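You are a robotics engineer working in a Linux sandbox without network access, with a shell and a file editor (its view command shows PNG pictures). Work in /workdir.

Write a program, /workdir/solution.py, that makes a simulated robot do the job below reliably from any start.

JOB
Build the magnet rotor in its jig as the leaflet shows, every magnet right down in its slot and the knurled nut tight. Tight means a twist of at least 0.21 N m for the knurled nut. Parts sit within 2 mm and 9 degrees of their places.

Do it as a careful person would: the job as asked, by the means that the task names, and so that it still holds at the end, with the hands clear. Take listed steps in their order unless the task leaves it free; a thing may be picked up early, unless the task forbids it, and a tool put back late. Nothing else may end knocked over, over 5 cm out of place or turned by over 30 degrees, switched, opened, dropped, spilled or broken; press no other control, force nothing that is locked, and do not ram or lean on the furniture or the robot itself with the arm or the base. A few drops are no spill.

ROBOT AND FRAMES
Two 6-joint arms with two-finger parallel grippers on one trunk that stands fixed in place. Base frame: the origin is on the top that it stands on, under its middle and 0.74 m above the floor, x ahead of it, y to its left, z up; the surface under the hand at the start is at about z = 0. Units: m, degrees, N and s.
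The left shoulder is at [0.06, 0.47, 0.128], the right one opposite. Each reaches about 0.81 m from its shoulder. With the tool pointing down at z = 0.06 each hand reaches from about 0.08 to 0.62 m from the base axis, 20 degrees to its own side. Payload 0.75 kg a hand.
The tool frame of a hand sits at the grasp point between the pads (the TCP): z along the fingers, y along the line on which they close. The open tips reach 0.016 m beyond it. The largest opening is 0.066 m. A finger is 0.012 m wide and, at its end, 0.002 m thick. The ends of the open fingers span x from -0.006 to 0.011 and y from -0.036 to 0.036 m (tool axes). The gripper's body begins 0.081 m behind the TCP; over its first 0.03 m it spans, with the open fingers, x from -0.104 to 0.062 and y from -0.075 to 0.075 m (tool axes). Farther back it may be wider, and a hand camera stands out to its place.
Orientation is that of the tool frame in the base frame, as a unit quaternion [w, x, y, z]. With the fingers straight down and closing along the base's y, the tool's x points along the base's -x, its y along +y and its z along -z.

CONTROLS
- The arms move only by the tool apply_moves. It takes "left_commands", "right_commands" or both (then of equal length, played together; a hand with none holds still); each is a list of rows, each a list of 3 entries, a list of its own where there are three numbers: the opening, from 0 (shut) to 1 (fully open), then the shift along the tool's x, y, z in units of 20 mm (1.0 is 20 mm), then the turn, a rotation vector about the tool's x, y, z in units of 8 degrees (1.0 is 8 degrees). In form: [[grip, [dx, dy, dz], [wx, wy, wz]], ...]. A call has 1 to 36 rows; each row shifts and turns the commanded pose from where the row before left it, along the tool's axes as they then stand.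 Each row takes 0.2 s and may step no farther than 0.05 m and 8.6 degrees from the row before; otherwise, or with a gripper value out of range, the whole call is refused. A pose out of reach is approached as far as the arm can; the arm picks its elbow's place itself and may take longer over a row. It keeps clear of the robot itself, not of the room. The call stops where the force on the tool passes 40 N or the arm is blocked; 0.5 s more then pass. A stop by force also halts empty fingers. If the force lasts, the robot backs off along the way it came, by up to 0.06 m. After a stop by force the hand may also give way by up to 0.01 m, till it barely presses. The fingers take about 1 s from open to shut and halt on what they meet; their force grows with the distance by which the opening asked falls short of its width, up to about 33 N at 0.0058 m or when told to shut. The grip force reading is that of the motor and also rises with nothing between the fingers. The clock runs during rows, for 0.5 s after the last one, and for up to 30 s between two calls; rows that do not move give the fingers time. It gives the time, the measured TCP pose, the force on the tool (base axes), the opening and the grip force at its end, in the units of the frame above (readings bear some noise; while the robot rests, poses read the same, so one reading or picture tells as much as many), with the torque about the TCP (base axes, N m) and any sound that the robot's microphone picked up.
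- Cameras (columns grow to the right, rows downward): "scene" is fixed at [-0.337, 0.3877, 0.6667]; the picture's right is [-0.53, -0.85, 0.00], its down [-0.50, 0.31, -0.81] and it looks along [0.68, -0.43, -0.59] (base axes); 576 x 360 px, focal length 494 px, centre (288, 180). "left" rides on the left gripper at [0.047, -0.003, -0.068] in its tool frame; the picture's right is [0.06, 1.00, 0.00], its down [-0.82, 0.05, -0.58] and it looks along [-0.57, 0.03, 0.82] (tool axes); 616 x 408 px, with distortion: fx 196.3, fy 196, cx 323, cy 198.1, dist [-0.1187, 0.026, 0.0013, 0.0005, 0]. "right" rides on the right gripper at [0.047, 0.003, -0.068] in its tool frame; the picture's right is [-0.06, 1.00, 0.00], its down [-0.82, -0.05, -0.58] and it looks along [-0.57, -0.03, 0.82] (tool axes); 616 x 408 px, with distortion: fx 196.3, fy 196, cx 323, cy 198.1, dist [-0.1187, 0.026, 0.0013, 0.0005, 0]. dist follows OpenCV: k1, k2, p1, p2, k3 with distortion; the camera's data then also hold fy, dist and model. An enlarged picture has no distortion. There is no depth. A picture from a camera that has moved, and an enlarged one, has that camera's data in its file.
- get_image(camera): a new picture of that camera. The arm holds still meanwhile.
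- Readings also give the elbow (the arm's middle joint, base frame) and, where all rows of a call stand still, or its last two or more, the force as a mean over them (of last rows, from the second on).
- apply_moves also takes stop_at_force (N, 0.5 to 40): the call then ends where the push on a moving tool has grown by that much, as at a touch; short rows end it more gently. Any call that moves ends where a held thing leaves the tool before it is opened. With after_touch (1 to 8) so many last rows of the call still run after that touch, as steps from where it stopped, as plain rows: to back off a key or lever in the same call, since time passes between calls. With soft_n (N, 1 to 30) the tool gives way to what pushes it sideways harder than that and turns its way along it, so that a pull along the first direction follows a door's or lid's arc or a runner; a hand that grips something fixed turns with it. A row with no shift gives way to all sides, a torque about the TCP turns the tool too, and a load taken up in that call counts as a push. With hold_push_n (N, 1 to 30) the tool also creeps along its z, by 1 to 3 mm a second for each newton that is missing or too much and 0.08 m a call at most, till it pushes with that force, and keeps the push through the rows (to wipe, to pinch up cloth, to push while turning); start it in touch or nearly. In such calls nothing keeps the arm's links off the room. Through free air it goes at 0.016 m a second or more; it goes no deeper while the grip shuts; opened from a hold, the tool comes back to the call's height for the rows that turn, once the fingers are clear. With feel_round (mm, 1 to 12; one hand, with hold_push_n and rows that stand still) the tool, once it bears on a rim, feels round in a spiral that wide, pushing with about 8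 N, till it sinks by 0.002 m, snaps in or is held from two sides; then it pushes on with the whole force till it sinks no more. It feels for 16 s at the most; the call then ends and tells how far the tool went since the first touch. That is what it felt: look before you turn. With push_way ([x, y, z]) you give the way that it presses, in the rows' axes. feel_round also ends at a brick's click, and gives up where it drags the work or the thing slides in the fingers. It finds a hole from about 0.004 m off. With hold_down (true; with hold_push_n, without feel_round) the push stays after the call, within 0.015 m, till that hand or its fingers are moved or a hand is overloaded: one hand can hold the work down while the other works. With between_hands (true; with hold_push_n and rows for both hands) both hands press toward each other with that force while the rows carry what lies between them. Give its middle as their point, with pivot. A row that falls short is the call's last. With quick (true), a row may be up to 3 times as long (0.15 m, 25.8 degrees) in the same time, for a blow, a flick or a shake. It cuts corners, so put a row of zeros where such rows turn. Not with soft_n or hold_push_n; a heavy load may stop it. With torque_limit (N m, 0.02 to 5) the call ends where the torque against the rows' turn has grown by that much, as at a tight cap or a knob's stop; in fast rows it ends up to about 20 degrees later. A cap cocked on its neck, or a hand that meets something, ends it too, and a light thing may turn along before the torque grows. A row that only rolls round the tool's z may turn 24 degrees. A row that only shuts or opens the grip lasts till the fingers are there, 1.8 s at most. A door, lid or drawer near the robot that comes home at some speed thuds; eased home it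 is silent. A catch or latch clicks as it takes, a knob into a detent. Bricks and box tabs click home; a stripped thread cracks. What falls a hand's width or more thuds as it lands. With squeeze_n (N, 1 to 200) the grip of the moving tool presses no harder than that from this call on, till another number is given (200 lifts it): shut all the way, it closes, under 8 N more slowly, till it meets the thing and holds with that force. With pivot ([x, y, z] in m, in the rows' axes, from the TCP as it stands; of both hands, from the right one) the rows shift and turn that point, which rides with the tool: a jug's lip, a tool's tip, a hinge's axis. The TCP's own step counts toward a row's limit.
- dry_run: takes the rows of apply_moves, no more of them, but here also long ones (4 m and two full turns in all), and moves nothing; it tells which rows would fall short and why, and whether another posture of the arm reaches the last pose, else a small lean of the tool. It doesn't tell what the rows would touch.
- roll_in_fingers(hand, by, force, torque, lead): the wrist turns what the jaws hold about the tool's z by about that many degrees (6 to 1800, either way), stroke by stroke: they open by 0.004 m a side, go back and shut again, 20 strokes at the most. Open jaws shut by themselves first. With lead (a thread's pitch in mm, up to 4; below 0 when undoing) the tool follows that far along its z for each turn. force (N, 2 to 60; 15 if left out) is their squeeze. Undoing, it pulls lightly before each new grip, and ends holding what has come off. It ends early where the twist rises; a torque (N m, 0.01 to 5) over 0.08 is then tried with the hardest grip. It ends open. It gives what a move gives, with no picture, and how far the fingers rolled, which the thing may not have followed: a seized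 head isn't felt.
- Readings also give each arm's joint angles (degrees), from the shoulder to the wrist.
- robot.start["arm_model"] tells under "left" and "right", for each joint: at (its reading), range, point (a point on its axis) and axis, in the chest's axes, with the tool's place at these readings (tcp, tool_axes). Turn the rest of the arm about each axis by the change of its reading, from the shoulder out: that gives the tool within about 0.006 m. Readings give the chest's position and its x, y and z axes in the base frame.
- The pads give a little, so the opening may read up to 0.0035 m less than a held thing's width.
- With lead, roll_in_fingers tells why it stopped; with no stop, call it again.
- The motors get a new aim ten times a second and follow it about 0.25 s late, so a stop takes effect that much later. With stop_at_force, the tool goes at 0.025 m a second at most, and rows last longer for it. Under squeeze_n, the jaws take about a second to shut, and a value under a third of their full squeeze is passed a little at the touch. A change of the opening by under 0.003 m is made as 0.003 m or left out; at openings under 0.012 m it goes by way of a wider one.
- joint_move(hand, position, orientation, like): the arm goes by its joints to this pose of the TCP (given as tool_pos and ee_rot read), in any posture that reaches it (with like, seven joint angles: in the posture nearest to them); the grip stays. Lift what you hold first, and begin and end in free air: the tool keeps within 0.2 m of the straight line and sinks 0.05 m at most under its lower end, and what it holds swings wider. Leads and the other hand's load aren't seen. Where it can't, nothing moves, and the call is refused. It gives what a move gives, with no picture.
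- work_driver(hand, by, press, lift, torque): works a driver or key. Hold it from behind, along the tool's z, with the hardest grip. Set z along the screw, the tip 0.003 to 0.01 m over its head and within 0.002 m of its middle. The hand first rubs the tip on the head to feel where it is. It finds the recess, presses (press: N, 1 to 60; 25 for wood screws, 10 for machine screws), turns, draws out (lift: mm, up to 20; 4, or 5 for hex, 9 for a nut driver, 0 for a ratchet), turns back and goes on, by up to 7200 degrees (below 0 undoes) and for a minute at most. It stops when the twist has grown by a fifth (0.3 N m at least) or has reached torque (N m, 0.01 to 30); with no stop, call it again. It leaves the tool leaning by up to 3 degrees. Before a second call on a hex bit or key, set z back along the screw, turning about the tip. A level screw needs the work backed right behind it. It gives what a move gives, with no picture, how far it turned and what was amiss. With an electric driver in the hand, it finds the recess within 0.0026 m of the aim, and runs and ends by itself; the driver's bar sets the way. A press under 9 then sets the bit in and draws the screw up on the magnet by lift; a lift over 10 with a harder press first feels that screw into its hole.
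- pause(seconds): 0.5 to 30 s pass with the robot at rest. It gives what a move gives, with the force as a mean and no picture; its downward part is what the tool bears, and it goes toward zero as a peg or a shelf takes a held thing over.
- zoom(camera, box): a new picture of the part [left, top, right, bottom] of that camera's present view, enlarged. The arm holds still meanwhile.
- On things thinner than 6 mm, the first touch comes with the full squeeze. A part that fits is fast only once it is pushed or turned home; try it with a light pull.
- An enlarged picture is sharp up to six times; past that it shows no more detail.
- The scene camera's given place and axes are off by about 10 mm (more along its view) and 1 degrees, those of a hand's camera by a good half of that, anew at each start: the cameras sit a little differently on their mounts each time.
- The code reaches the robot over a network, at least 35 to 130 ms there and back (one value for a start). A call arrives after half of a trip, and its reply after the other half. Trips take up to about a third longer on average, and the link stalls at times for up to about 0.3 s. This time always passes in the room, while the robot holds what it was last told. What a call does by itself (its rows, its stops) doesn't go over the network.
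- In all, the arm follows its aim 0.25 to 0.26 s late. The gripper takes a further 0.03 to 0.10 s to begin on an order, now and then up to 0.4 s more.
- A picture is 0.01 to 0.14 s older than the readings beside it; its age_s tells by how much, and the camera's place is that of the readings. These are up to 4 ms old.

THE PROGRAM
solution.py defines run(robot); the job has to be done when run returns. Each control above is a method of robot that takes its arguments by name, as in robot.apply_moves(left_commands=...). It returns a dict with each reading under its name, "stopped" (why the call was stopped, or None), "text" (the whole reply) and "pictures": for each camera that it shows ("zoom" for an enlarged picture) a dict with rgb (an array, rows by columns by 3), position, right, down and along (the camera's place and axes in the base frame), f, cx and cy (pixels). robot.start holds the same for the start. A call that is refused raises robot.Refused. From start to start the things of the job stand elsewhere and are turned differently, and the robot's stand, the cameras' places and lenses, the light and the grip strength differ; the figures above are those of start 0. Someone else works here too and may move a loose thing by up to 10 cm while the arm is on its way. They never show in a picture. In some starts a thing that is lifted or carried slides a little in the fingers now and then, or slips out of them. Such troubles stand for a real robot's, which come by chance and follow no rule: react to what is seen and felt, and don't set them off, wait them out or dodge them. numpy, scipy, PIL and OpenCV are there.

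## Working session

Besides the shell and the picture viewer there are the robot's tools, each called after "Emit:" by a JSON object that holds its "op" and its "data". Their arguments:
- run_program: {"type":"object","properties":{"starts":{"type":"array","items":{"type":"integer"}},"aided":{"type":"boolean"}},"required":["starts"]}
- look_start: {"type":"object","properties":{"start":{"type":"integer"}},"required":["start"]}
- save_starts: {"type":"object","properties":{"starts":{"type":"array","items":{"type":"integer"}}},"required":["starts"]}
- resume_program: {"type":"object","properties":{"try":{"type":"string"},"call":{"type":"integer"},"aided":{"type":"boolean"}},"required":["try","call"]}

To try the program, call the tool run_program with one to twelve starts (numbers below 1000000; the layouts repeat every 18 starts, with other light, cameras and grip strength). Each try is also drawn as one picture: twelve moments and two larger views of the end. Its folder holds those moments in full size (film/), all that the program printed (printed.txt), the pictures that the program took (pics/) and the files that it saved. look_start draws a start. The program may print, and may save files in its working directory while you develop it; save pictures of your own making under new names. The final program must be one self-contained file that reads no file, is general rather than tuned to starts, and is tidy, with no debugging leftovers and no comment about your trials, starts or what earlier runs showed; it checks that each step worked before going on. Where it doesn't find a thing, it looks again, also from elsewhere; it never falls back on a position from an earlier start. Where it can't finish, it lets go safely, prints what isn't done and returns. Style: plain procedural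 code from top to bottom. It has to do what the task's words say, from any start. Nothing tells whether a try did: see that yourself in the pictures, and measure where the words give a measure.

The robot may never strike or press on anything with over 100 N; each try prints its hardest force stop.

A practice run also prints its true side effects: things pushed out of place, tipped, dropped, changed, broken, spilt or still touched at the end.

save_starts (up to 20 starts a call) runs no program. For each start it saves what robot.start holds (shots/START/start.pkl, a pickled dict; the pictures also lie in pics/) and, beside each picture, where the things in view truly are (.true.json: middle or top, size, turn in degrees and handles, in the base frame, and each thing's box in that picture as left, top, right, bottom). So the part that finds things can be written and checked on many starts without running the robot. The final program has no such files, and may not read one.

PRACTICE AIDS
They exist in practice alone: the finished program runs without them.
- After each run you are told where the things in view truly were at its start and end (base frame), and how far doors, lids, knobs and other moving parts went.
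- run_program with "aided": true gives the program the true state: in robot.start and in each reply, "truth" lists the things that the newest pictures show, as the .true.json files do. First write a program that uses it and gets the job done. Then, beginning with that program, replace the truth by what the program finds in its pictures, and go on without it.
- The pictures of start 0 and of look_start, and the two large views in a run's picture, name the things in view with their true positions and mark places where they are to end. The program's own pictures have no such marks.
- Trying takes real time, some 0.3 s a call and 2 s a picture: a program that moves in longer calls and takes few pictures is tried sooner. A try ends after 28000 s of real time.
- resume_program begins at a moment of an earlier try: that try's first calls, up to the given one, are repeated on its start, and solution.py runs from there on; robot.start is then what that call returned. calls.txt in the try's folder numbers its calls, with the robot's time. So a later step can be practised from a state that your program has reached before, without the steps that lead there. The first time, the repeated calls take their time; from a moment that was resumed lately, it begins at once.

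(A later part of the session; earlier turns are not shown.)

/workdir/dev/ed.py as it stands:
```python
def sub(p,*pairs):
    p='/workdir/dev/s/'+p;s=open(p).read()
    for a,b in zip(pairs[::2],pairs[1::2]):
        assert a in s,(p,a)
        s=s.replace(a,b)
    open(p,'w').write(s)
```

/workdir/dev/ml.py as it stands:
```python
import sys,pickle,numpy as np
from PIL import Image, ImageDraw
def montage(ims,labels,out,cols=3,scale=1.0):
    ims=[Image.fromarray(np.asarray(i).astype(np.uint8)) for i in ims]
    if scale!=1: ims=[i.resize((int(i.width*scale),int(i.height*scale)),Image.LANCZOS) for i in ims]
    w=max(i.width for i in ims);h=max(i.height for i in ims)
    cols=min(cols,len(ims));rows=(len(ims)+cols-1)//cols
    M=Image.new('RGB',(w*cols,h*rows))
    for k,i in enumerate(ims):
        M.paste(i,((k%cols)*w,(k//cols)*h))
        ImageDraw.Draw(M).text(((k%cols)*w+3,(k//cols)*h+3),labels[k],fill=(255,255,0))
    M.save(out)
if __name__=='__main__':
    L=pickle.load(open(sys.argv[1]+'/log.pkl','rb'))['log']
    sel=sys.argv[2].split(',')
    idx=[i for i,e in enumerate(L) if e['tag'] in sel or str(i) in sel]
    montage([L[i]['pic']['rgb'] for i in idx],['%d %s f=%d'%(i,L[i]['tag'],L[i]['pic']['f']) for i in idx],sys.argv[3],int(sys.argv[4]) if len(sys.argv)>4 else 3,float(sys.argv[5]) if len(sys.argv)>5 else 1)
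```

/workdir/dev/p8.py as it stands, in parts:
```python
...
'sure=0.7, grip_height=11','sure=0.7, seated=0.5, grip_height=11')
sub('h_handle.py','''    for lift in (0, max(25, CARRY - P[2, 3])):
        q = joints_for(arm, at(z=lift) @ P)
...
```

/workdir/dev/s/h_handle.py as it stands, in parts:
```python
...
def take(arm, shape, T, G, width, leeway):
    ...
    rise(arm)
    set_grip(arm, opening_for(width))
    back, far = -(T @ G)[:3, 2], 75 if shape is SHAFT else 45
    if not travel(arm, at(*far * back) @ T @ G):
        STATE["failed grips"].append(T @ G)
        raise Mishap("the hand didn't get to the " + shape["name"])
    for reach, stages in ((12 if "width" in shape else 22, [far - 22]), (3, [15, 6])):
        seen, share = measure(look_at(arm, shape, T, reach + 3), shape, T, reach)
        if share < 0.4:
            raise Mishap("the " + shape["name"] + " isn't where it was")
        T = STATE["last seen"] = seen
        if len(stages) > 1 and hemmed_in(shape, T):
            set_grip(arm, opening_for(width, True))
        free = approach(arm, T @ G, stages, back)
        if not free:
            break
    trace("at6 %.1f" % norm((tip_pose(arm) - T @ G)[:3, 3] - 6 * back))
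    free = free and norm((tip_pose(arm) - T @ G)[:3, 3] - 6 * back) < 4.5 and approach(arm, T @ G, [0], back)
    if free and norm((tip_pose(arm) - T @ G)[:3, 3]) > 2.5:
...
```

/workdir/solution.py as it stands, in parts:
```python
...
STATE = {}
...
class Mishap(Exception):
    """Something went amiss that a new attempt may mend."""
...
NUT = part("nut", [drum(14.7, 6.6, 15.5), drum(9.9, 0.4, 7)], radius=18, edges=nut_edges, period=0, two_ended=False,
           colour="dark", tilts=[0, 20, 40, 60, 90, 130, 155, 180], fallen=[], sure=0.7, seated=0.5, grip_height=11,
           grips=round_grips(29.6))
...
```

```bash
cd /workdir/dev; sed -n 150,215p /workdir/runs/066_start318/out.txt | cut -c1-220; cat md.py; ls /workdir/runs/066_start318/d | tail -80 | tr '\n' ' '
```

```text
[578 1005s] shut [ -1.05  -0.31   0.49] w 57.1
     1.45/1.36/1.37
[584 1021s] in hand plate 0.96 [ -0.12  -0.46  -0.24   0.63  -0.04  -0.58]
     aim 0.1,0.3 21:0.2,0.3,0.0 17:0.1,0.1,-0.1 12:0.2,0.0,0.6 6:-0.3,0.4,-0.3 -1:0.1,-0.1,3.2
[592 1032s] peck ok
     z 0.5
[599 1046s] on jig plate score 1.12 [  0.70  -0.03   0.00  -0.31   0.10  -0.06]
CHECKPOINT s6 call 599 t 1046.0
[599 1046s] ===== the nut cpu 122
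[599 1046s] candidates nut 0.92(172,106,4 t0) 0.67(500,-10,10 t60) 0.47(472,-67,13 t20) 0.47(291,-111,10 t179) 0.47(463,151,16 t60)
[603 1077s] confirm nut [174.34 106.75   9.52] tilt 180 score 1.10 share 0.64
[603 1077s] turning place 33.014407126832396 [  0.00   0.00 120.00 390.00 430.00   0.00]
[603 1077s] plan nut left False cost 14.6 w 29.6 [ -6.54 -49.70 -14.03 176.56 106.16   4.83] [-41.59  24.01 114.27 391.34 427.69  12.28]
Trying again: the nut isn't where it was
     z 25.0
[618 1115s] on jig nut score 0.02 [  3.43  -2.05   0.00  -0.43  -0.23  24.71]
[622 1124s] confirm nut [173.86 106.66   8.95] tilt 180 score 0.96 share 0.58
[622 1124s] turning place 33.014407126832396 [  0.00   0.00 120.00 390.00 430.00   0.00]
[622 1124s] plan nut left False cost 14.6 w 29.6 [ -6.54 -49.71 -14.03 176.08 106.06   4.83] [-41.59  24.01 114.27 391.33 427.69  12.28]
Trying again: the nut isn't where it was
     z 25.0
[638 1165s] on jig nut score 0.02 [  3.03  -1.18  -0.00  -0.71  -0.25  24.46]
[642 1174s] confirm nut [173.81 107.04   9.28] tilt 180 score 0.96 share 0.64
[642 1174s] turning place 33.014407126832396 [  0.00   0.00 120.00 390.00 430.00   0.00]
[642 1174s] plan nut left False cost 14.6 w 29.6 [ -6.55 -49.71 -14.03 176.03 106.44   4.83] [-41.59  24.01 114.27 391.34 427.69  12.28]
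Trying again: the nut isn't where it was
     z 25.0
[658 1216s] on jig nut score 0.02 [  3.95  -2.05   0.01   0.04   0.00  24.28]
[662 1225s] confirm nut [173.78 106.12   9.04] tilt 180 score 0.96 share 0.64
[662 1225s] turning place 33.014407126832396 [  0.00   0.00 120.00 390.00 430.00   0.00]
[662 1225s] plan nut left False cost 14.6 w 29.6 [ -6.54 -49.71 -14.03 176.00 105.53   4.83] [-41.59  24.01 114.27 391.34 427.69  12.28]
Trying again: the nut isn't where it was
     z 25.0
[678 1268s] on jig nut score 0.02 [  3.13  -1.91   0.00  -0.47  -0.26  24.48]
[682 1277s] confirm nut [173.41 106.59   7.56] tilt 180 score 0.96 share 0.53
[682 1277s] turning place 33.014407126832396 [  0.00   0.00 120.00 390.00 430.00   0.00]
[682 1277s] plan nut left False cost 14.6 w 29.6 [ -6.54 -49.71 -14.03 175.63 105.99   4.83] [-41.59  24.01 114.27 391.33 427.69  12.28]
Trying again: the nut isn't where it was
     z 25.5
[698 1319s] on jig nut score 0.02 [  2.55  -1.66   0.00  -0.42  -0.19  24.68]
[702 1328s] confirm nut [174.01 106.61   8.40] tilt 180 score 0.95 share 0.56
[702 1328s] turning place 33.014407126832396 [  0.00   0.00 120.00 390.00 430.00   0.00]
[702 1328s] plan nut left False cost 14.6 w 29.6 [ -6.54 -49.70 -14.04 176.23 106.01   4.83] [-41.59  24.01 114.27 391.34 427.69  12.28]
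     at6 0.7
[715 1365s] shut [ -0.28   0.16  -0.47] w 28.6
     0.98/0.90/0.92
[720 1378s] in hand nut 0.44 [ -0.02   2.09   0.20  -0.86  -0.03  -1.04]
     3:0.1,-0.0,0.2 -1:0.9,-0.4,2.1
[731 1396s] confirm nut [389.77 431.72  15.71] tilt 89 score 0.89 share 0.51
[731 1396s] turning place 33.014407126832396 [  0.00   0.00 120.00 390.00 430.00   0.00]
[731 1396s] plan nut left False cost 25.8 w 29.6 [ 47.44 -37.62 115.15 390.38 431.24  12.81] [-41.59  24.01 114.27 390.96 428.33   8.30]
     at6 1.4
[742 1425s] shut [  0.05  -0.43   0.52] w 28.1
     1.31/1.25/1.24
[747 1436s] in hand nut 0.66 [ -0.04   1.06  -0.32   0.05  -0.07   0.73]
     3:-0.7,-0.4,-1.3 -1:1.3,0.9,1.2
[758 1454s] confirm nut [391.88 431.53   6.01] tilt 0 score 1.14 share 0.49
[758 1454s] plan nut left True cost 0.3 w 29.6 [ 14.40   1.90 -164.42 392.38 431.66   7.65] [ 13.12   3.46 -149.99 234.56  47.08  91.05]
     at6 0.9
[770 1476s] shut [ -0.86  -0.09   0.49] w 28.6
     1.24/1.09/1.16
[775 1486s] in hand nut 0.70 [  0.38   0.76   1.65   0.44  -0.03  -0.01]
     aim 0.1,-0.0 8:0.6,0.3,-0.1 4:-0.6,0.4,-0.5 -1:-0.0,0.4,0.8
[781 1494s] peck ok
     z -1.0
[788 1508s] on jig nut score 1.14 [  0.84  -1.70   0.00   0.04  -0.08  -0.59]
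import sys,glob,re,cv2
from ml import montage
d,sel=sys.argv[1:3];fs=sorted(glob.glob('/workdir/runs/%s/d/*.jpg'%d))
if re.match(r'^[\d,:-]+$',sel):
    idx=set()
    for p in sel.split(','):
        a=p.split(':');idx|=set(range(int(a[0]),int(a[-1])+1))
    fs=[f for f in fs if int(f.split('/')[-1].split('_')[0]) in idx]
else:fs=[f for f in fs if re.search(sel,f.split('/')[-1])]
n=len(fs);cols=int(sys.argv[3]) if len(sys.argv)>3 else 4;sc=float(sys.argv[4]) if len(sys.argv)>4 else .6
montage([cv2.imread(f)[...,::-1] for f in fs],['']*n,'/workdir/m1.png',cols,sc);print(n)
117_c446_narrowmagnet.jpg 118_c448_narrowmagnet.jpg 119_c460_core.jpg 120_c460_core.jpg 121_c460_narrowmagnet_held.jpg 122_c460_narrowmagnet_held.jpg 123_c482_core.jpg 124_c482_core.jpg 125_c487_narrowmagnet.jpg 126_c489_narrowmagnet.jpg 127_c500_core.jpg 128_c500_core.jpg 129_c500_narrowmagnet_held.jpg 130_c500_narrowmagnet_held.jpg 131_c522_core.jpg 132_c522_core.jpg 133_c526_narrowmagnet.jpg 134_c528_narrowmagnet.jpg 135_c540_core.jpg 136_c540_core.jpg 137_c540_narrowmagnet_held.jpg 138_c540_narrowmagnet_held.jpg 139_c562_core.jpg 140_c562_core.jpg 141_c567_plate.jpg 142_c567_plate.jpg 143_c571_plate.jpg 144_c573_plate.jpg 145_c584_plate_held.jpg 146_c599_plate_onjig.jpg 147_c599_plate_onjig.jpg 148_c603_nut.jpg 149_c603_nut.jpg 150_c607_nut.jpg 151_c609_nut.jpg 152_c618_nut_onjig.jpg 153_c618_nut_onjig.jpg 154_c622_nut.jpg 155_c622_nut.jpg 156_c627_nut.jpg 157_c629_nut.jpg 158_c638_nut_onjig.jpg 159_c638_nut_onjig.jpg 160_c642_nut.jpg 161_c642_nut.jpg 162_c647_nut.jpg 163_c649_nut.jpg 164_c658_nut_onjig.jpg 165_c658_nut_onjig.jpg 166_c662_nut.jpg 167_c662_nut.jpg 168_c667_nut.jpg 169_c669_nut.jpg 170_c678_nut_onjig.jpg 171_c678_nut_onjig.jpg 172_c682_nut.jpg 173_c682_nut.jpg 174_c687_nut.jpg 175_c689_nut.jpg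 176_c698_nut_onjig.jpg 177_c698_nut_onjig.jpg 178_c702_nut.jpg 179_c702_nut.jpg 180_c707_nut.jpg 181_c709_nut.jpg 182_c720_nut_held.jpg 183_c731_nut.jpg 184_c731_nut.jpg 185_c735_nut.jpg 186_c737_nut.jpg 187_c747_nut_held.jpg 188_c758_nut.jpg 189_c758_nut.jpg 190_c762_nut.jpg 191_c764_nut.jpg 192_c775_nut_held.jpg 193_c788_nut_onjig.jpg 194_c788_nut_onjig.jpg 195_c877_nut_onjig.jpg 196_c877_nut_onjig.jpg 
```

```bash
cd /workdir/dev; python md.py 066_start318 148:151,154:157,178:184 4 0.8
```

```text
15
```

View /workdir/m1.png

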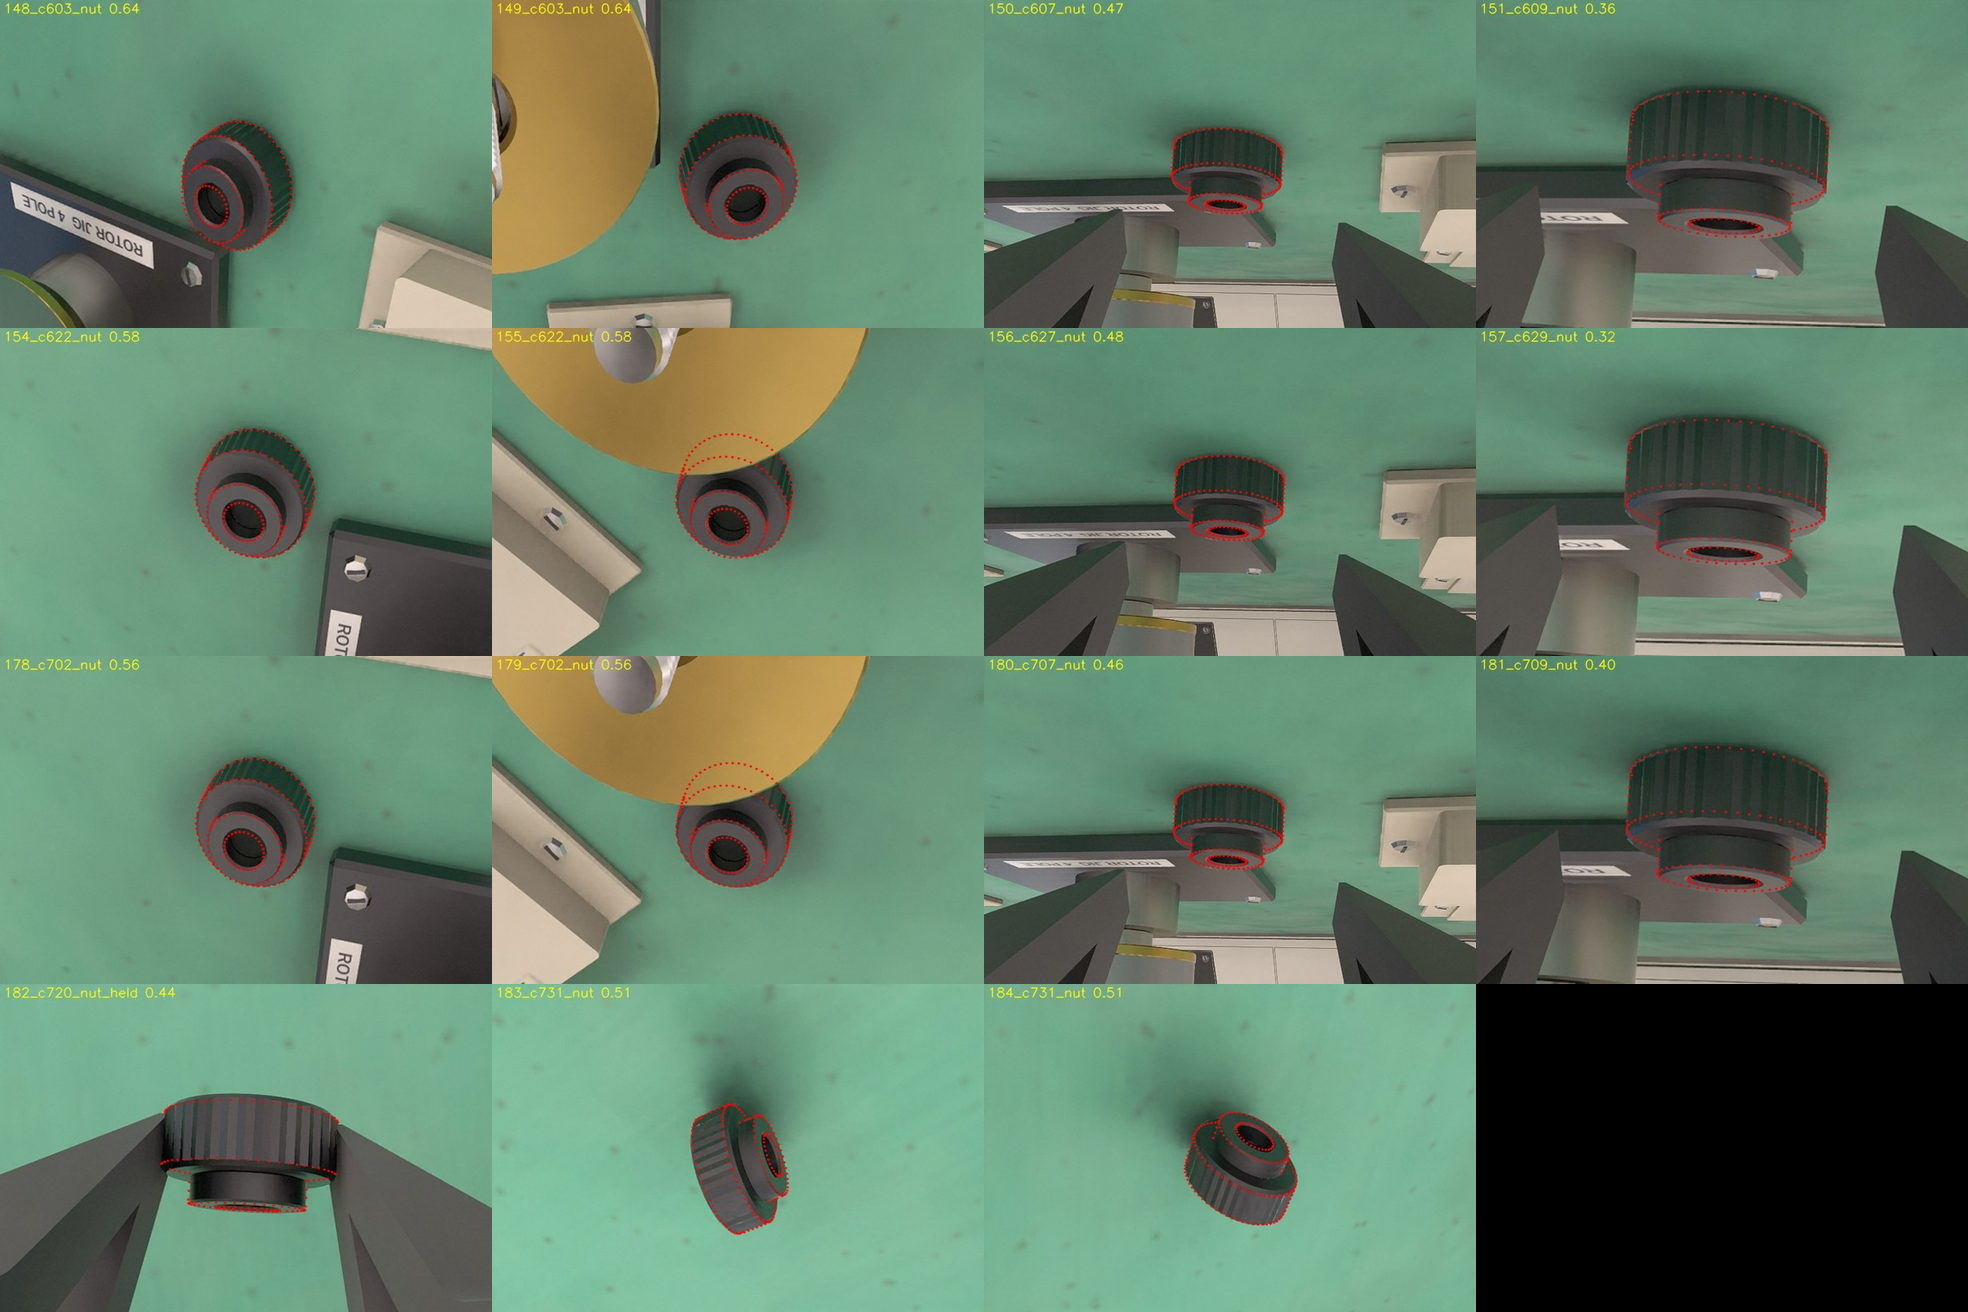

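```bash
cd /workdir/dev; cp -r s s_v6; python - <<'E'
from ed import sub
sub('h_handle.py', '''        if share < 0.4:
            raise Mishap("the " + shape["name"] + " isn't where it was")
''', '''        if share < (0.28 if shape is NUT else 0.4):
            STATE["failed grips"] += [T @ G] * int(share > 0.2)
            raise Mishap("the " + shape["name"] + " isn't where it was")
''')
E
cat strip.py; python strip.py | grep -v "UNDEFINED top"; wc /workdir/solution.py; grep -n "#" /workdir/solution.py
```

```text
import glob,re,ast,symtable,builtins
parts=[open(f).read().strip('\n') for f in sorted(glob.glob('/workdir/dev/s/*.py'))]
s='\n\n\n'.join(parts)+'\n'
s=re.sub(r'\n *for view in views:\n *DEBUG\(.*','',s)
s=re.sub(r'\n *(DEBUG|say|trace|checkpoint)\(.*','',s)
s=s.replace(' as refusal:\n        print("REFUSED", refusal)',':')
s=re.sub(r'\n{4,}','\n\n\n',s)
open('/workdir/solution.py','w').write(s)
for i,l in enumerate(s.split('\n'),1):
    if len(l)>120:print('long',i,len(l),l)
t=ast.parse(s);g={};exec(compile(s,'solution','exec'),g)
names=[n.name for n in t.body if isinstance(n,(ast.FunctionDef,ast.ClassDef))]+[x.id for n in t.body if isinstance(n,ast.Assign) for x in n.targets if isinstance(x,ast.Name)]
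print('unused',[n for n in names if len(re.findall(r'\b%s\b'%n,s))<2])
for f in ast.walk(t):
    if isinstance(f,ast.FunctionDef):
        st={n.id for n in ast.walk(f) if isinstance(n,ast.Name) and isinstance(n.ctx,ast.Store)}|{a.arg for a in f.args.args}
        ld={n.id for n in ast.walk(f) if isinstance(n,ast.Name) and isinstance(n.ctx,ast.Load)}
        if st-ld-{'_','eye'}:print('unused local',f.name,st-ld-{'_'})
def walk(tb):
    for y in tb.get_symbols():
        if y.is_global() and y.is_referenced() and y.get_name() not in g and not hasattr(builtins,y.get_name()):print('UNDEFINED',tb.get_name(),y.get_name())
    for c in tb.get_children():walk(c)
walk(symtable.symtable(s,'s','exec'));print(len(s.split('\n')),'lines')
unused []
1785 lines
 1784 11254 83205 /workdir/solution.py
26:# ---------------------------------------------------------------- geometry
99:# ---------------------------------------------------------------- the arms
332:# ---------------------------------------------------------------- shapes
333:# An edge is a row of a point and a direction; a solid is rows of bounding planes.
481:# A part's frame lies in the middle of its lower end as it is built in. tilts and fallen list how it may lie.
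482:# A grip is a turn about its axis, the width there and a cost.
507:# ---------------------------------------------------------------- measuring in pictures
746:# ---------------------------------------------------------------- calibration
896:# ---------------------------------------------------------------- finding the parts
1125:    if "width" in shape and abs(T[2, 3] - level[2, 3]) > 3:  # A shadow was taken for an edge.
1188:# ---------------------------------------------------------------- planning grips
1296:# ---------------------------------------------------------------- taking and setting down
1424:# ---------------------------------------------------------------- stacking the parts on the jig
1526:            # The fingertips stand out below the upper plate, so they may meet the core before it does.
1592:# ---------------------------------------------------------------- the magnets
1625:        # Feeling round on the core's face can swivel a magnet in the fingers, so plain tries come first.
1673:# ---------------------------------------------------------------- the nut
1735:# ---------------------------------------------------------------- the job
```

```bash
sed -n 1,520p /workdir/solution.py
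```

```text
"""Build the magnet rotor in its jig.

Lengths are in mm and angles in degrees, except for joint angles (radians).
Poses are 4 x 4 matrices. The hand cameras measure every part by fitting its
edges; the arms' readings are corrected by a calibration made on the jig.
"""
import cv2
import numpy as np
from numpy.linalg import inv, norm
from scipy.optimize import least_squares
from scipy.spatial import ConvexHull
from scipy.spatial.transform import Rotation

STATE = {}
ARMS = {}


class Mishap(Exception):
    """Something went amiss that a new attempt may mend."""


class Unfinished(Exception):
    """The job can't go on."""


# ---------------------------------------------------------------- geometry

def pose(turn=None, place=(0, 0, 0)):
    T = np.eye(4)
    if turn is not None:
        T[:3, :3] = turn
    T[:3, 3] = place
    return T


def rot(vector):
    return cv2.Rodrigues(np.array(vector, float))[0]


def rotvec(R):
    return Rotation.from_matrix(R[:3, :3]).as_rotvec()


def rx(angle):
    return pose(rot([np.radians(angle), 0, 0]))


def ry(angle):
    return pose(rot([0, np.radians(angle), 0]))


def rz(angle):
    return pose(rot([0, 0, np.radians(angle)]))


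def at(x=0, y=0, z=0):
    return pose(None, (x, y, z))


def twist(x):
    return pose(rot(x[:3]), x[3:6])


def apply(T, points):
    return np.asarray(points, float) @ T[:3, :3].T + T[:3, 3]


def unit(v):
    return np.asarray(v, float) / (norm(v) + 1e-12)


def angle_between(a, b):
    return float(np.degrees(np.arccos(np.clip(unit(a) @ unit(b), -1, 1))))


def turn_size(A, B):
    return np.degrees(norm(rotvec(inv(A) @ B)))


def nearest_turn(R):
    u, _, v = np.linalg.svd(np.array(R, float))
    return u @ v


def turn_onto(a, b):
    """The smallest turn that takes direction a to direction b."""
    return pose(rot(unit(np.cross(a, b)) * np.radians(angle_between(a, b))))


def between(A, B, share):
    R = A[:3, :3] @ rot(rotvec(inv(A) @ B) * share)
    return pose(R, A[:3, 3] + share * (B[:3, 3] - A[:3, 3]))


def heading(T):
    return np.degrees(np.arctan2(T[1, 0], T[0, 0]))


# ---------------------------------------------------------------- the arms

JOINTS = [0, 1, 3, 4, 5, 6]
DOWN = ry(180)
TIP = np.array([3.5, 0, 15.5])
FRICTION = np.radians([0.1, 1.0, 0.3, 0.04, 0.15, 0.24]) * [[1], [-1]]


def quaternion_pose(place, quaternion):
    w, x, y, z = quaternion
    return pose(Rotation.from_quat([x, y, z, w]).as_matrix(), 1000 * np.array(place))


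def picture_pose(picture):
    axes = np.array([picture["right"], picture["down"], picture["along"]]).T
    return pose(nearest_turn(axes), 1000 * np.array(picture["position"]))


def forward(arm, q):
    """The tool pose that the motors read at joint angles q, and its Jacobian."""
    T, axes, points = arm["chest"], [], []
    for point, axis, change in zip(arm["points"], arm["axes"], q - arm["zero"]):
        axes.append(T[:3, :3] @ axis)
        points.append(apply(T, point))
        R = rot(axis * change)
        T = T @ pose(R, point - R @ point)
    T = T @ arm["tool"]
    return T, np.vstack([np.transpose(axes), np.cross(axes, T[:3, 3] - np.array(points)).T])


def pose_error(goal, T):
    return np.r_[rotvec(goal[:3, :3] @ T[:3, :3].T), goal[:3, 3] - T[:3, 3]]


def inverse(arm, goal, q):
    """Joint angles near q for a read pose, or None where it is out of reach."""
    weight = np.array([200, 200, 200, 1, 1, 1.0])
    for _ in range(25):
        T, J = forward(arm, q)
        error, J = pose_error(goal, T) * weight, J * weight[:, None]
        if norm(error) < 0.005:
            return q
        step = np.linalg.solve(J.T @ J + np.eye(6), J.T @ error)
        q = q + step / max(1, abs(step).max() / 0.5)
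    return None


def note(reply):
    """Take over the readings of a reply."""
    STATE["reply"] = reply
    for hand, arm in ARMS.items():
        arm["read"] = quaternion_pose(reply[hand + "_tool_pos"], reply[hand + "_ee_rot"])
        q = np.radians(reply[hand + "_joint angles"])[JOINTS]
        T, J = forward(arm, q)
        weight = np.array([1000, 1000, 1000, 20, 20, 20.0])
        J = J * weight[:, None]
        error = pose_error(arm["read"], T) * weight
        arm["q"] = q + np.linalg.solve(J.T @ J + 1000 ** 2 * np.eye(6), J.T @ error)
        arm["width"] = 1000 * reply[hand + "_gripper_width"]
    return reply


def set_up(robot):
    start = robot.start
    STATE.update(robot=robot, built=[], waiting=[], rests=[], surveys=0, bare=np.zeros(len(FLOOR), bool))
    for hand in ("left", "right"):
        model, picture = start["arm_model"][hand], start["pictures"][hand]
        read = quaternion_pose(start[hand + "_tool_pos"], start[hand + "_ee_rot"])
        ARMS[hand] = dict(
            hand=hand,
            chest=pose(nearest_turn(np.transpose(start["chest axes"])),
                       1000 * np.array(start["chest position"])),
            points=1000 * np.array(model["point"])[JOINTS],
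            axes=[unit(model["axis"][j]) for j in JOINTS],
            zero=np.radians(model["at"])[JOINTS],
            limits=np.radians(model["range"])[JOINTS],
            tool=pose(nearest_turn(np.transpose(model["tool_axes"])), 1000 * np.array(model["tcp"])),
            lens={key: picture[key] for key in ("f", "fy", "cx", "cy", "dist")},
            size=picture["rgb"].shape[1::-1],
            base=np.eye(4), offsets=np.zeros(6), lead=FRICTION.copy(),
            command=read, grip=1.0, load=0.0, halted=False, held=0)
    note(start)
    for hand, arm in ARMS.items():
        arm["read_mount"] = inv(forward(arm, arm["q"])[0]) @ picture_pose(start["pictures"][hand])
        arm["mount"] = at(*-TIP) @ arm["read_mount"]


def rows_through(arm, commands):
    """Rows that lead through read poses, rounded as the robot rounds them."""
    rows, T = [], arm["command"]
    for goal in commands:
        first, step = T, inv(T) @ goal
        count = int(max(1, np.ceil(norm(step[:3, 3]) / 40), np.ceil(turn_size(T, goal) / 8.2)))
        for i in range(count):
            step = inv(T) @ between(first, goal, (i + 1) / count)
            shift = np.round(step[:3, 3], 1)
            turn = np.round(np.degrees(rotvec(step)) / 0.04) * 0.04
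            T = T @ pose(rot(np.radians(turn)), shift)
            rows.append(([float(arm["grip"]), (shift / 20).tolist(), (turn / 8).tolist()], T))
    return rows


def halt(*arms):
    """After a stop the robot's own aim is where the arms stand."""
    for arm in arms:
        arm["command"], arm["halted"] = forward(arm, arm["q"] + sag(arm, arm["q"]))[0], True
    return False


def send(arm, commands, **options):
    """Play read poses; False if the robot stopped on the way."""
    rows = rows_through(arm, commands)
    for i in range(0, len(rows), 36):
        part = rows[i:i + 36]
        reply = note(STATE["robot"].apply_moves(
            **{arm["hand"] + "_commands": [row for row, _ in part]}, **options))
        arm["command"] = part[-1][1]
        if reply["stopped"]:
            halt(*ARMS.values())
        if arm["width"] < 0.6 * arm["held"] - 1:
            arm["held"] = arm["load"] = 0
            STATE["last seen"] = at(*tip_pose(arm)[:2, 3])
            raise Mishap("the part left the fingers")
        if reply["stopped"]:
            return False
    return True


def joint_move(arm, T):
    """Go to a read pose by the joints, which also sets the robot's own aim afresh; False if that is refused."""
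    robot, (x, y, z, w) = STATE["robot"], Rotation.from_matrix(T[:3, :3]).as_quat()
    try:
        note(robot.joint_move(hand=arm["hand"], position=(T[:3, 3] / 1000).tolist(), orientation=[w, x, y, z],
                              like=list(STATE["reply"][arm["hand"] + "_joint angles"])))
    except robot.Refused:
        return False
    arm["command"], arm["halted"] = T, False
    return True


def tip_pose(arm, q=None):
    """Where the fingertips truly are, by the calibration; z runs along the fingers."""
    return arm["base"] @ forward(arm, (arm["q"] if q is None else q) + arm["offsets"])[0] @ at(*TIP)


def joints_for(arm, T, near=None):
    """Joint readings that put the fingertips at the true pose T, or None."""
    goal = inv(arm["base"]) @ T @ at(*-TIP)
    shoulder, wrist = apply(arm["chest"], arm["points"][1]), apply(goal, [0, 0, -200])
    if norm(wrist - shoulder) > 604:
        return None
    if near is None:
        q = np.radians([0, 10, 80, 0, 85, 0])
        q[0] = arm["axes"][0][2] * np.arctan2(*(wrist - shoulder)[1::-1])
        rolled = [q + [0, 0, 0, 0, 0, roll] for roll in np.arange(-3, 3.1, 1.0)]
        q = inverse(arm, goal, min(rolled, key=lambda q: turn_size(forward(arm, q)[0], goal)))
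    else:
        q = inverse(arm, goal, near + arm["offsets"])
    if q is None:
        return None
    q = q - arm["offsets"]
    if near is None:
        q[5] = (q[5] + np.pi) % (2 * np.pi) - np.pi
    low = np.maximum(arm["limits"][:, 0] + 0.06, np.radians([-170, -70, 26, -100, 12, -180]))
    high = np.minimum(arm["limits"][:, 1] - 0.06, np.radians([170, 90, 155, 100, 130, 180]))
    return q if (low < q).all() and (q < high).all() else None


def sag(arm, q):
    """By how much the joints' aims must lead to bear the arm's weight."""
    lever = forward(arm, q)[1][5]
    return np.radians([0, 0.0026, 0.001, 0, 0, 0]) * lever * (1 + 0.9 * arm["load"])


def play(arm, path, still=1, learn=0.0, **options):
    """Follow joint readings, leading each joint against its weight and friction."""
    start, (up, down), commands = arm["q"], arm["lead"], []
    for q in path:
        way = np.clip((q - start) / 0.002, -1, 1)
        commands.append(forward(arm, q + sag(arm, q) + (up + down) / 2 + way * (up - down) / 2)[0])
    done = send(arm, commands + commands[-1:] * still, **options)
    if done and (norm(tip_pose(arm, q)[:3, 3] - tip_pose(arm)[:3, 3]) > 25 or abs(q - arm["q"]).max() > 0.15):
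        return halt(arm)
    if learn and abs(q - arm["q"]).max() > 0.045:
        return False
    for joint in np.flatnonzero(done & (abs(q - start) > 0.004)):
        arm["lead"][int(way[joint] < 0), joint] += learn * np.clip(q[joint] - arm["q"][joint], -0.008, 0.008)
    arm["lead"] = np.clip(arm["lead"], FRICTION - 0.014, FRICTION + 0.014)
    return done


def straight_path(arm, T, step):
    first, q, path = tip_pose(arm), arm["q"], []
    count = int(max(norm(T[:3, 3] - first[:3, 3]) / step, turn_size(first, T) / 7)) + 1
    for i in range(count):
        q = joints_for(arm, between(first, T, (i + 1) / count), q)
        if q is None:
            return None
        path.append(q)
    return path


def move(arm, T, step=20, still=1, **options):
    """Go straight to the true pose T; False if that is out of reach or blocked."""
    path = straight_path(arm, T, step)
    return path is not None and play(arm, path, still, **options)


def swing(arm, T, still=1):
    """Take the fingertips straight to T through free air, turning the hand as the joints allow."""
    last, first, here = joints_for(arm, T), arm["q"], tip_pose(arm)
    if last is None:
        return False
    count, path = int(max(norm(T[:3, 3] - here[:3, 3]) / 25, abs(last - first).max() / 0.11)) + 2, []
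    for share in np.arange(1, count + 1) / count:
        share = (share + (1 - np.cos(np.pi * share)) / 2) / 2
        q = first + (last - first) * share
        on_line = joints_for(arm, pose(tip_pose(arm, q)[:3, :3], between(here, T, share)[:3, 3]), q)
        path.append(q if on_line is None else on_line)
    return play(arm, path, still)


def approach(arm, T, distances, way=(0, 0, 1)):
    """Come up to T in stages through free air, learning at each by how much the joints fall short."""
    return all(move(arm, at(*np.multiply(way, distance)) @ T, step=4 + distance / 3, still=2, learn=0.5)
               for distance in distances)


def set_grip(arm, width, **options):
    arm["grip"] = float(np.clip(width / 66, 0, 1))
    return send(arm, [arm["command"]], **options)


# ---------------------------------------------------------------- shapes
# An edge is a row of a point and a direction; a solid is rows of bounding planes.

def ring(radius, z, count=40):
    a = (np.arange(count) + 0.5) * 2 * np.pi / count
    c, s = np.cos(a), np.sin(a)
    return np.c_[radius * c, radius * s, 0 * a + z, -s, c, 0 * a]


def line(p, q, count=10):
    p, q = np.array(p, float), np.array(q, float)
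    shares = np.linspace(0.1, 0.9, count)[:, None]
    return np.c_[p + shares * (q - p), np.tile(unit(q - p), (count, 1))]


def placed(T, edges):
    return np.c_[apply(T, edges[:, :3]), edges[:, 3:] @ T[:3, :3].T]


def rectangle(x, y, length, width, z, count=6):
    corners = [(x + a * length / 2, y + b * width / 2, z) for a, b in ((1, -1), (1, 1), (-1, 1), (-1, -1))]
    return np.vstack([line(corners[i - 1], corners[i], count) for i in range(4)])


def double_d(radius, flats, z, count=36):
    arcs, x = ring(radius, z, count), np.sqrt(radius ** 2 - flats ** 2 / 4)
    lines = [line((x, y, z), (-x, y, z), 2 * count // 9) for y in (flats / 2, -flats / 2)]
    return np.vstack([arcs[abs(arcs[:, 1]) < 0.45 * flats]] + lines)


def flanks(radius, low, high, eye, count=10, flats=1e3):
    """The two lines that bound an upright cylinder as seen from the eye."""
    towards = np.arctan2(eye[1], eye[0])
    spread = np.arccos(min(1, radius / norm(eye[:2])))
    lines = []
    for a in (towards - spread, towards + spread):
        y = np.clip(radius * np.sin(a), -flats / 2, flats / 2)
        x = np.sign(np.cos(a)) * np.sqrt(radius ** 2 - y ** 2)
        lines.append(line((x, y, low), (x, y, high), count))
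    return np.vstack(lines)


def outline(corners, eye, step=1.0):
    """The edges that bound a convex body as seen from the eye."""
    rays = (corners - eye) @ turn_onto([0, 0, 1], corners.mean(0) - eye)[:3, :3]
    hull = corners[cv2.convexHull(np.float32(1000 * rays[:, :2] / rays[:, 2:]), returnPoints=False)[:, 0]]
    return np.vstack([line(p, q, int(norm(p - q) / step))
                      for p, q in zip(hull, np.roll(hull, 1, 0)) if norm(p - q) > 2 * step])


def drum(radius, low, high, flats=1e3):
    """The corners of an upright cylinder."""
    corners = np.vstack([ring(radius, z, 24)[:, :3] for z in (low, high)])
    return corners.clip([-1e3, -flats / 2, -1e3], [1e3, flats / 2, 1e3])


def solid(corners):
    return np.unique(np.round(ConvexHull(corners).equations * [1, 1, 1, -1], 5), axis=0)


def corners_of(xs, ys, zs):
    return np.array([(x, y, z) for x in xs for y in ys for z in zs], float)


def moved(T, solids):
    return [np.c_[s[:, :3] @ T[:3, :3].T, s[:, 3] + s[:, :3] @ T[:3, :3].T @ T[:3, 3]] for s in solids]


def hidden(points, eye, solids):
    """Which points lie behind or within one of the solids."""
    behind = np.zeros(len(points), bool)
    for planes in solids:
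        slope = (eye - points) @ planes[:, :3].T + 1e-9
        meet = (planes[:, 3] - 0.06 - points @ planes[:, :3].T) / slope
        behind |= np.where(slope < 0, meet, 0).max(1).clip(0) < np.where(slope > 0, meet, 1).min(1).clip(max=1)
    return behind


def within(points, solids, depth=0):
    """Which points lie so deep within one of the solids."""
    return np.any([(points @ planes[:, :3].T < planes[:, 3] - depth).all(1) for planes in solids], axis=0)


def jig_edges(eye):
    return np.vstack([ring(21, 28, 80), double_d(7.16, 9.2, 28), rectangle(0, 0, 110, 80, 6.3, 20),
                      rectangle(0, -32, 62.1, 9.2, 8.3, 10)])


def shaft_edges(eye):
    return np.vstack([double_d(7.03, 9.1, 0), flanks(7.03, 0, 20, eye, 10, 9.1), ring(11, 20), ring(11, 26.55),
                      flanks(11, 20, 26.5, eye, 4), flanks(6.9, 28, 64, eye, 16, 10.67),
                      double_d(6.9, 10.67, 64.2), flanks(4.97, 66, 82, eye), ring(3.77, 84, 24)])


def plate_edges(eye):
    rim = np.vstack([ring(29, 0.4, 64), ring(29, 3.6, 64)])
    near = rim[:, :2] @ eye[:2] > 29 ** 2
    return np.vstack([rim[near == ((rim[:, 2] < 2) == (eye[2] > 2))], ring(7.25, 3.3 if eye[2] > 2 else 0.7, 24)])


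def core_edges(eye):
    slots = np.vstack([rectangle(14, 0, 5.35, 19.35, 0, 4), rectangle(22.5, 0, 5.35, 13.35, 0, 4)])
    face = np.vstack([placed(rz(a), slots) for a in (0, 90, 180, 270)] + [double_d(7.1, 10.85, 0)])
    return np.vstack([placed(at(z=30 * (eye[2] > 15)), face), ring(29, 0, 64), ring(29, 30, 64),
                      flanks(29, 0, 30, eye)])


def nut_edges(eye):
    return np.vstack([ring(14.8, 6.6, 60), ring(14.8, 15.4, 60), ring(9.9, 0.4), flanks(14.9, 7, 15, eye, 6),
                      flanks(10, 0.5, 6, eye, 4), ring(5.3, 16 * (eye[2] > 8), 30)])


def part(name, body, **facts):
    corners = np.vstack(body)
    return dict(dict(name=name, body=body, solids=[solid(lump) for lump in body], corners=corners,
                     height=round(corners[:, 2].max()), raised=0, most_tilt=90, play=[1, 5, 5],
                     step=30, reach=15, slips=[]), **facts)


def magnet_shape(name, width, on_faces):
    corners = np.vstack([corners_of((-x, x), (-y, y), (15 - z, 15 + z)) for x, y, z in
                         np.array([width / 2, 2.47, 14.88]) - 0.9 * (1 - np.eye(3))])
    return part(name, [corners], width=width, radius=20, edges=lambda eye: outline(corners, eye, 0.8),
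                period=180, two_ended=True, colour="dark", tilts=[0], fallen=[30, 60, 90], sure=0.8, most_tilt=-22.5,
                raised=14.8, play=[1, 5, 1], grip_height=24,
                grips=[(0, 4.8, on_faces), (180, 4.8, on_faces), (90, width, 0), (270, width, 0)])


def finger_shape(width):
    """The fingers in the frame of their tips, at this opening."""
    y = width / 2 - 0.05
    upper, lower, outer = np.array([[5.05, y, 0], [-5.05, y, 0], [5.05, y + 1.6, 0]])
    edges = np.vstack([line(upper, lower, 24), line(lower, lower + 22 * np.array([-0.345, 0.1, -1]), 30),
                       line(outer, outer + 12 * np.array([0.21, 0.46, -1]), 30), line(upper, outer, 3)])
    wedge = np.vstack([corners_of((-5.4, 5.4), (y - 0.3, y + 2), [0.3]),
                       corners_of((-27, 18), (y + 5.7, y + 31), [-60])])
    both = np.vstack([edges, edges * [1, -1, 1, 1, -1, 1]])
    return dict(edges=lambda eye: both, solids=[], wedges=[solid(wedge), solid(wedge * [1, -1, 1])])


def tray_edges(eye):
    edges = np.vstack([placed(T, shape["edges"](apply(inv(T), eye))[::2]) for shape, T in TRAY_SLOTS])
    return edges[edges[:, 2] > 15]


def round_grips(width):
    return [(yaw, width, 0) for yaw in range(0, 360, 15)]


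# A part's frame lies in the middle of its lower end as it is built in. tilts and fallen list how it may lie.
# A grip is a turn about its axis, the width there and a cost.
JIG = dict(name="jig", height=28, radius=70, edges=jig_edges, solids=[solid(drum(21, 8, 28))])
SHAFT = part("shaft", [drum(7.03, 0, 20, 9.1), drum(11, 20, 26.55), drum(6.9, 26, 64.2, 10.67), drum(4.7, 64, 83.6)],
             radius=46, edges=shaft_edges, period=180, two_ended=False, tilts=[0], fallen=[96, 80, 64], step=15,
             colour="grey", coloured=[drum(11, 25, 26.55), drum(4.9, 64, 84)], sure=0.55, seated=0.33,
             most_tilt=5, play=[0.4, 5, 0.15], grip_height=38,
             grips=[(yaw, (10.7, 13.8)[yaw % 180 > 0], 4 * (yaw % 180 > 0)) for yaw in range(0, 360, 30)])
SHOULDER = dict(height=140, edges=lambda eye: double_d(6.9, 10.67, 64.2, 72), solids=SHAFT["solids"][2:],
                colour="grey", body=[drum(6.9, 64, 65, 10.67), drum(4.9, 64, 84)])
PLATE = part("plate", [drum(29, 0, 4)], radius=31, edges=plate_edges, solids=[], period=0, two_ended=True,
             colour="brass", tilts=[0], raised=16, fallen=[15, 30], sure=0.85, seated=0.88, grip_height=2,
             grips=round_grips(58))
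CORE = part("core", [drum(29, 0, 30)], radius=34, edges=core_edges, period=180, two_ended=True,
            colour="grey", tilts=[0], fallen=[12, 90], sure=0.62, seated=0.55, grip_height=22, grips=round_grips(58))
NUT = part("nut", [drum(14.7, 6.6, 15.5), drum(9.9, 0.4, 7)], radius=18, edges=nut_edges, period=0, two_ended=False,
           colour="dark", tilts=[0, 20, 40, 60, 90, 130, 155, 180], fallen=[], sure=0.7, seated=0.5, grip_height=11,
           grips=round_grips(29.6))
WIDE = magnet_shape("wide magnet", 18.9, 15)
NARROW = magnet_shape("narrow magnet", 12.9, 0)
TRAY_SLOTS = [(shape, at(x, y, 4)) for shape, y in ((WIDE, 30), (NARROW, -30)) for x in (-66, -22, 22, 66)]
TRAY = part("tray", [apply(T, shape["corners"]).clip([-99, -99, 15]) for shape, T in TRAY_SLOTS], radius=90,
            edges=tray_edges, solids=[], period=360, colour="dark", tilts=[0], raised=15, fallen=[], sure=0.85,
            step=6, reach=48, slips=[at(x) @ rz(yaw) for x in (-44, 0, 44) for yaw in (0, 180)])


# ---------------------------------------------------------------- measuring in pictures

def view_of(picture, camera):
    rgb = picture["rgb"]
    image = cv2.GaussianBlur(16 * np.sqrt(np.float32(rgb) + 4), (0, 0), 0.8)
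    return dict(rgb=rgb, image=image, f=picture["f"], middle=np.array([picture["cx"], picture["cy"]]) - 0.5,
                camera=camera, covers=[], fingers=[])


def zoom(arm, box):
    """An enlarged part of a hand camera's picture, with the camera's true pose."""
    picture = STATE["robot"].zoom(camera=arm["hand"], box=[int(n) for n in box])["pictures"]["zoom"]
    view = view_of(picture, tip_pose(arm) @ arm["mount"])
    return with_fingers(dict(view, q=arm["q"]), arm)
```

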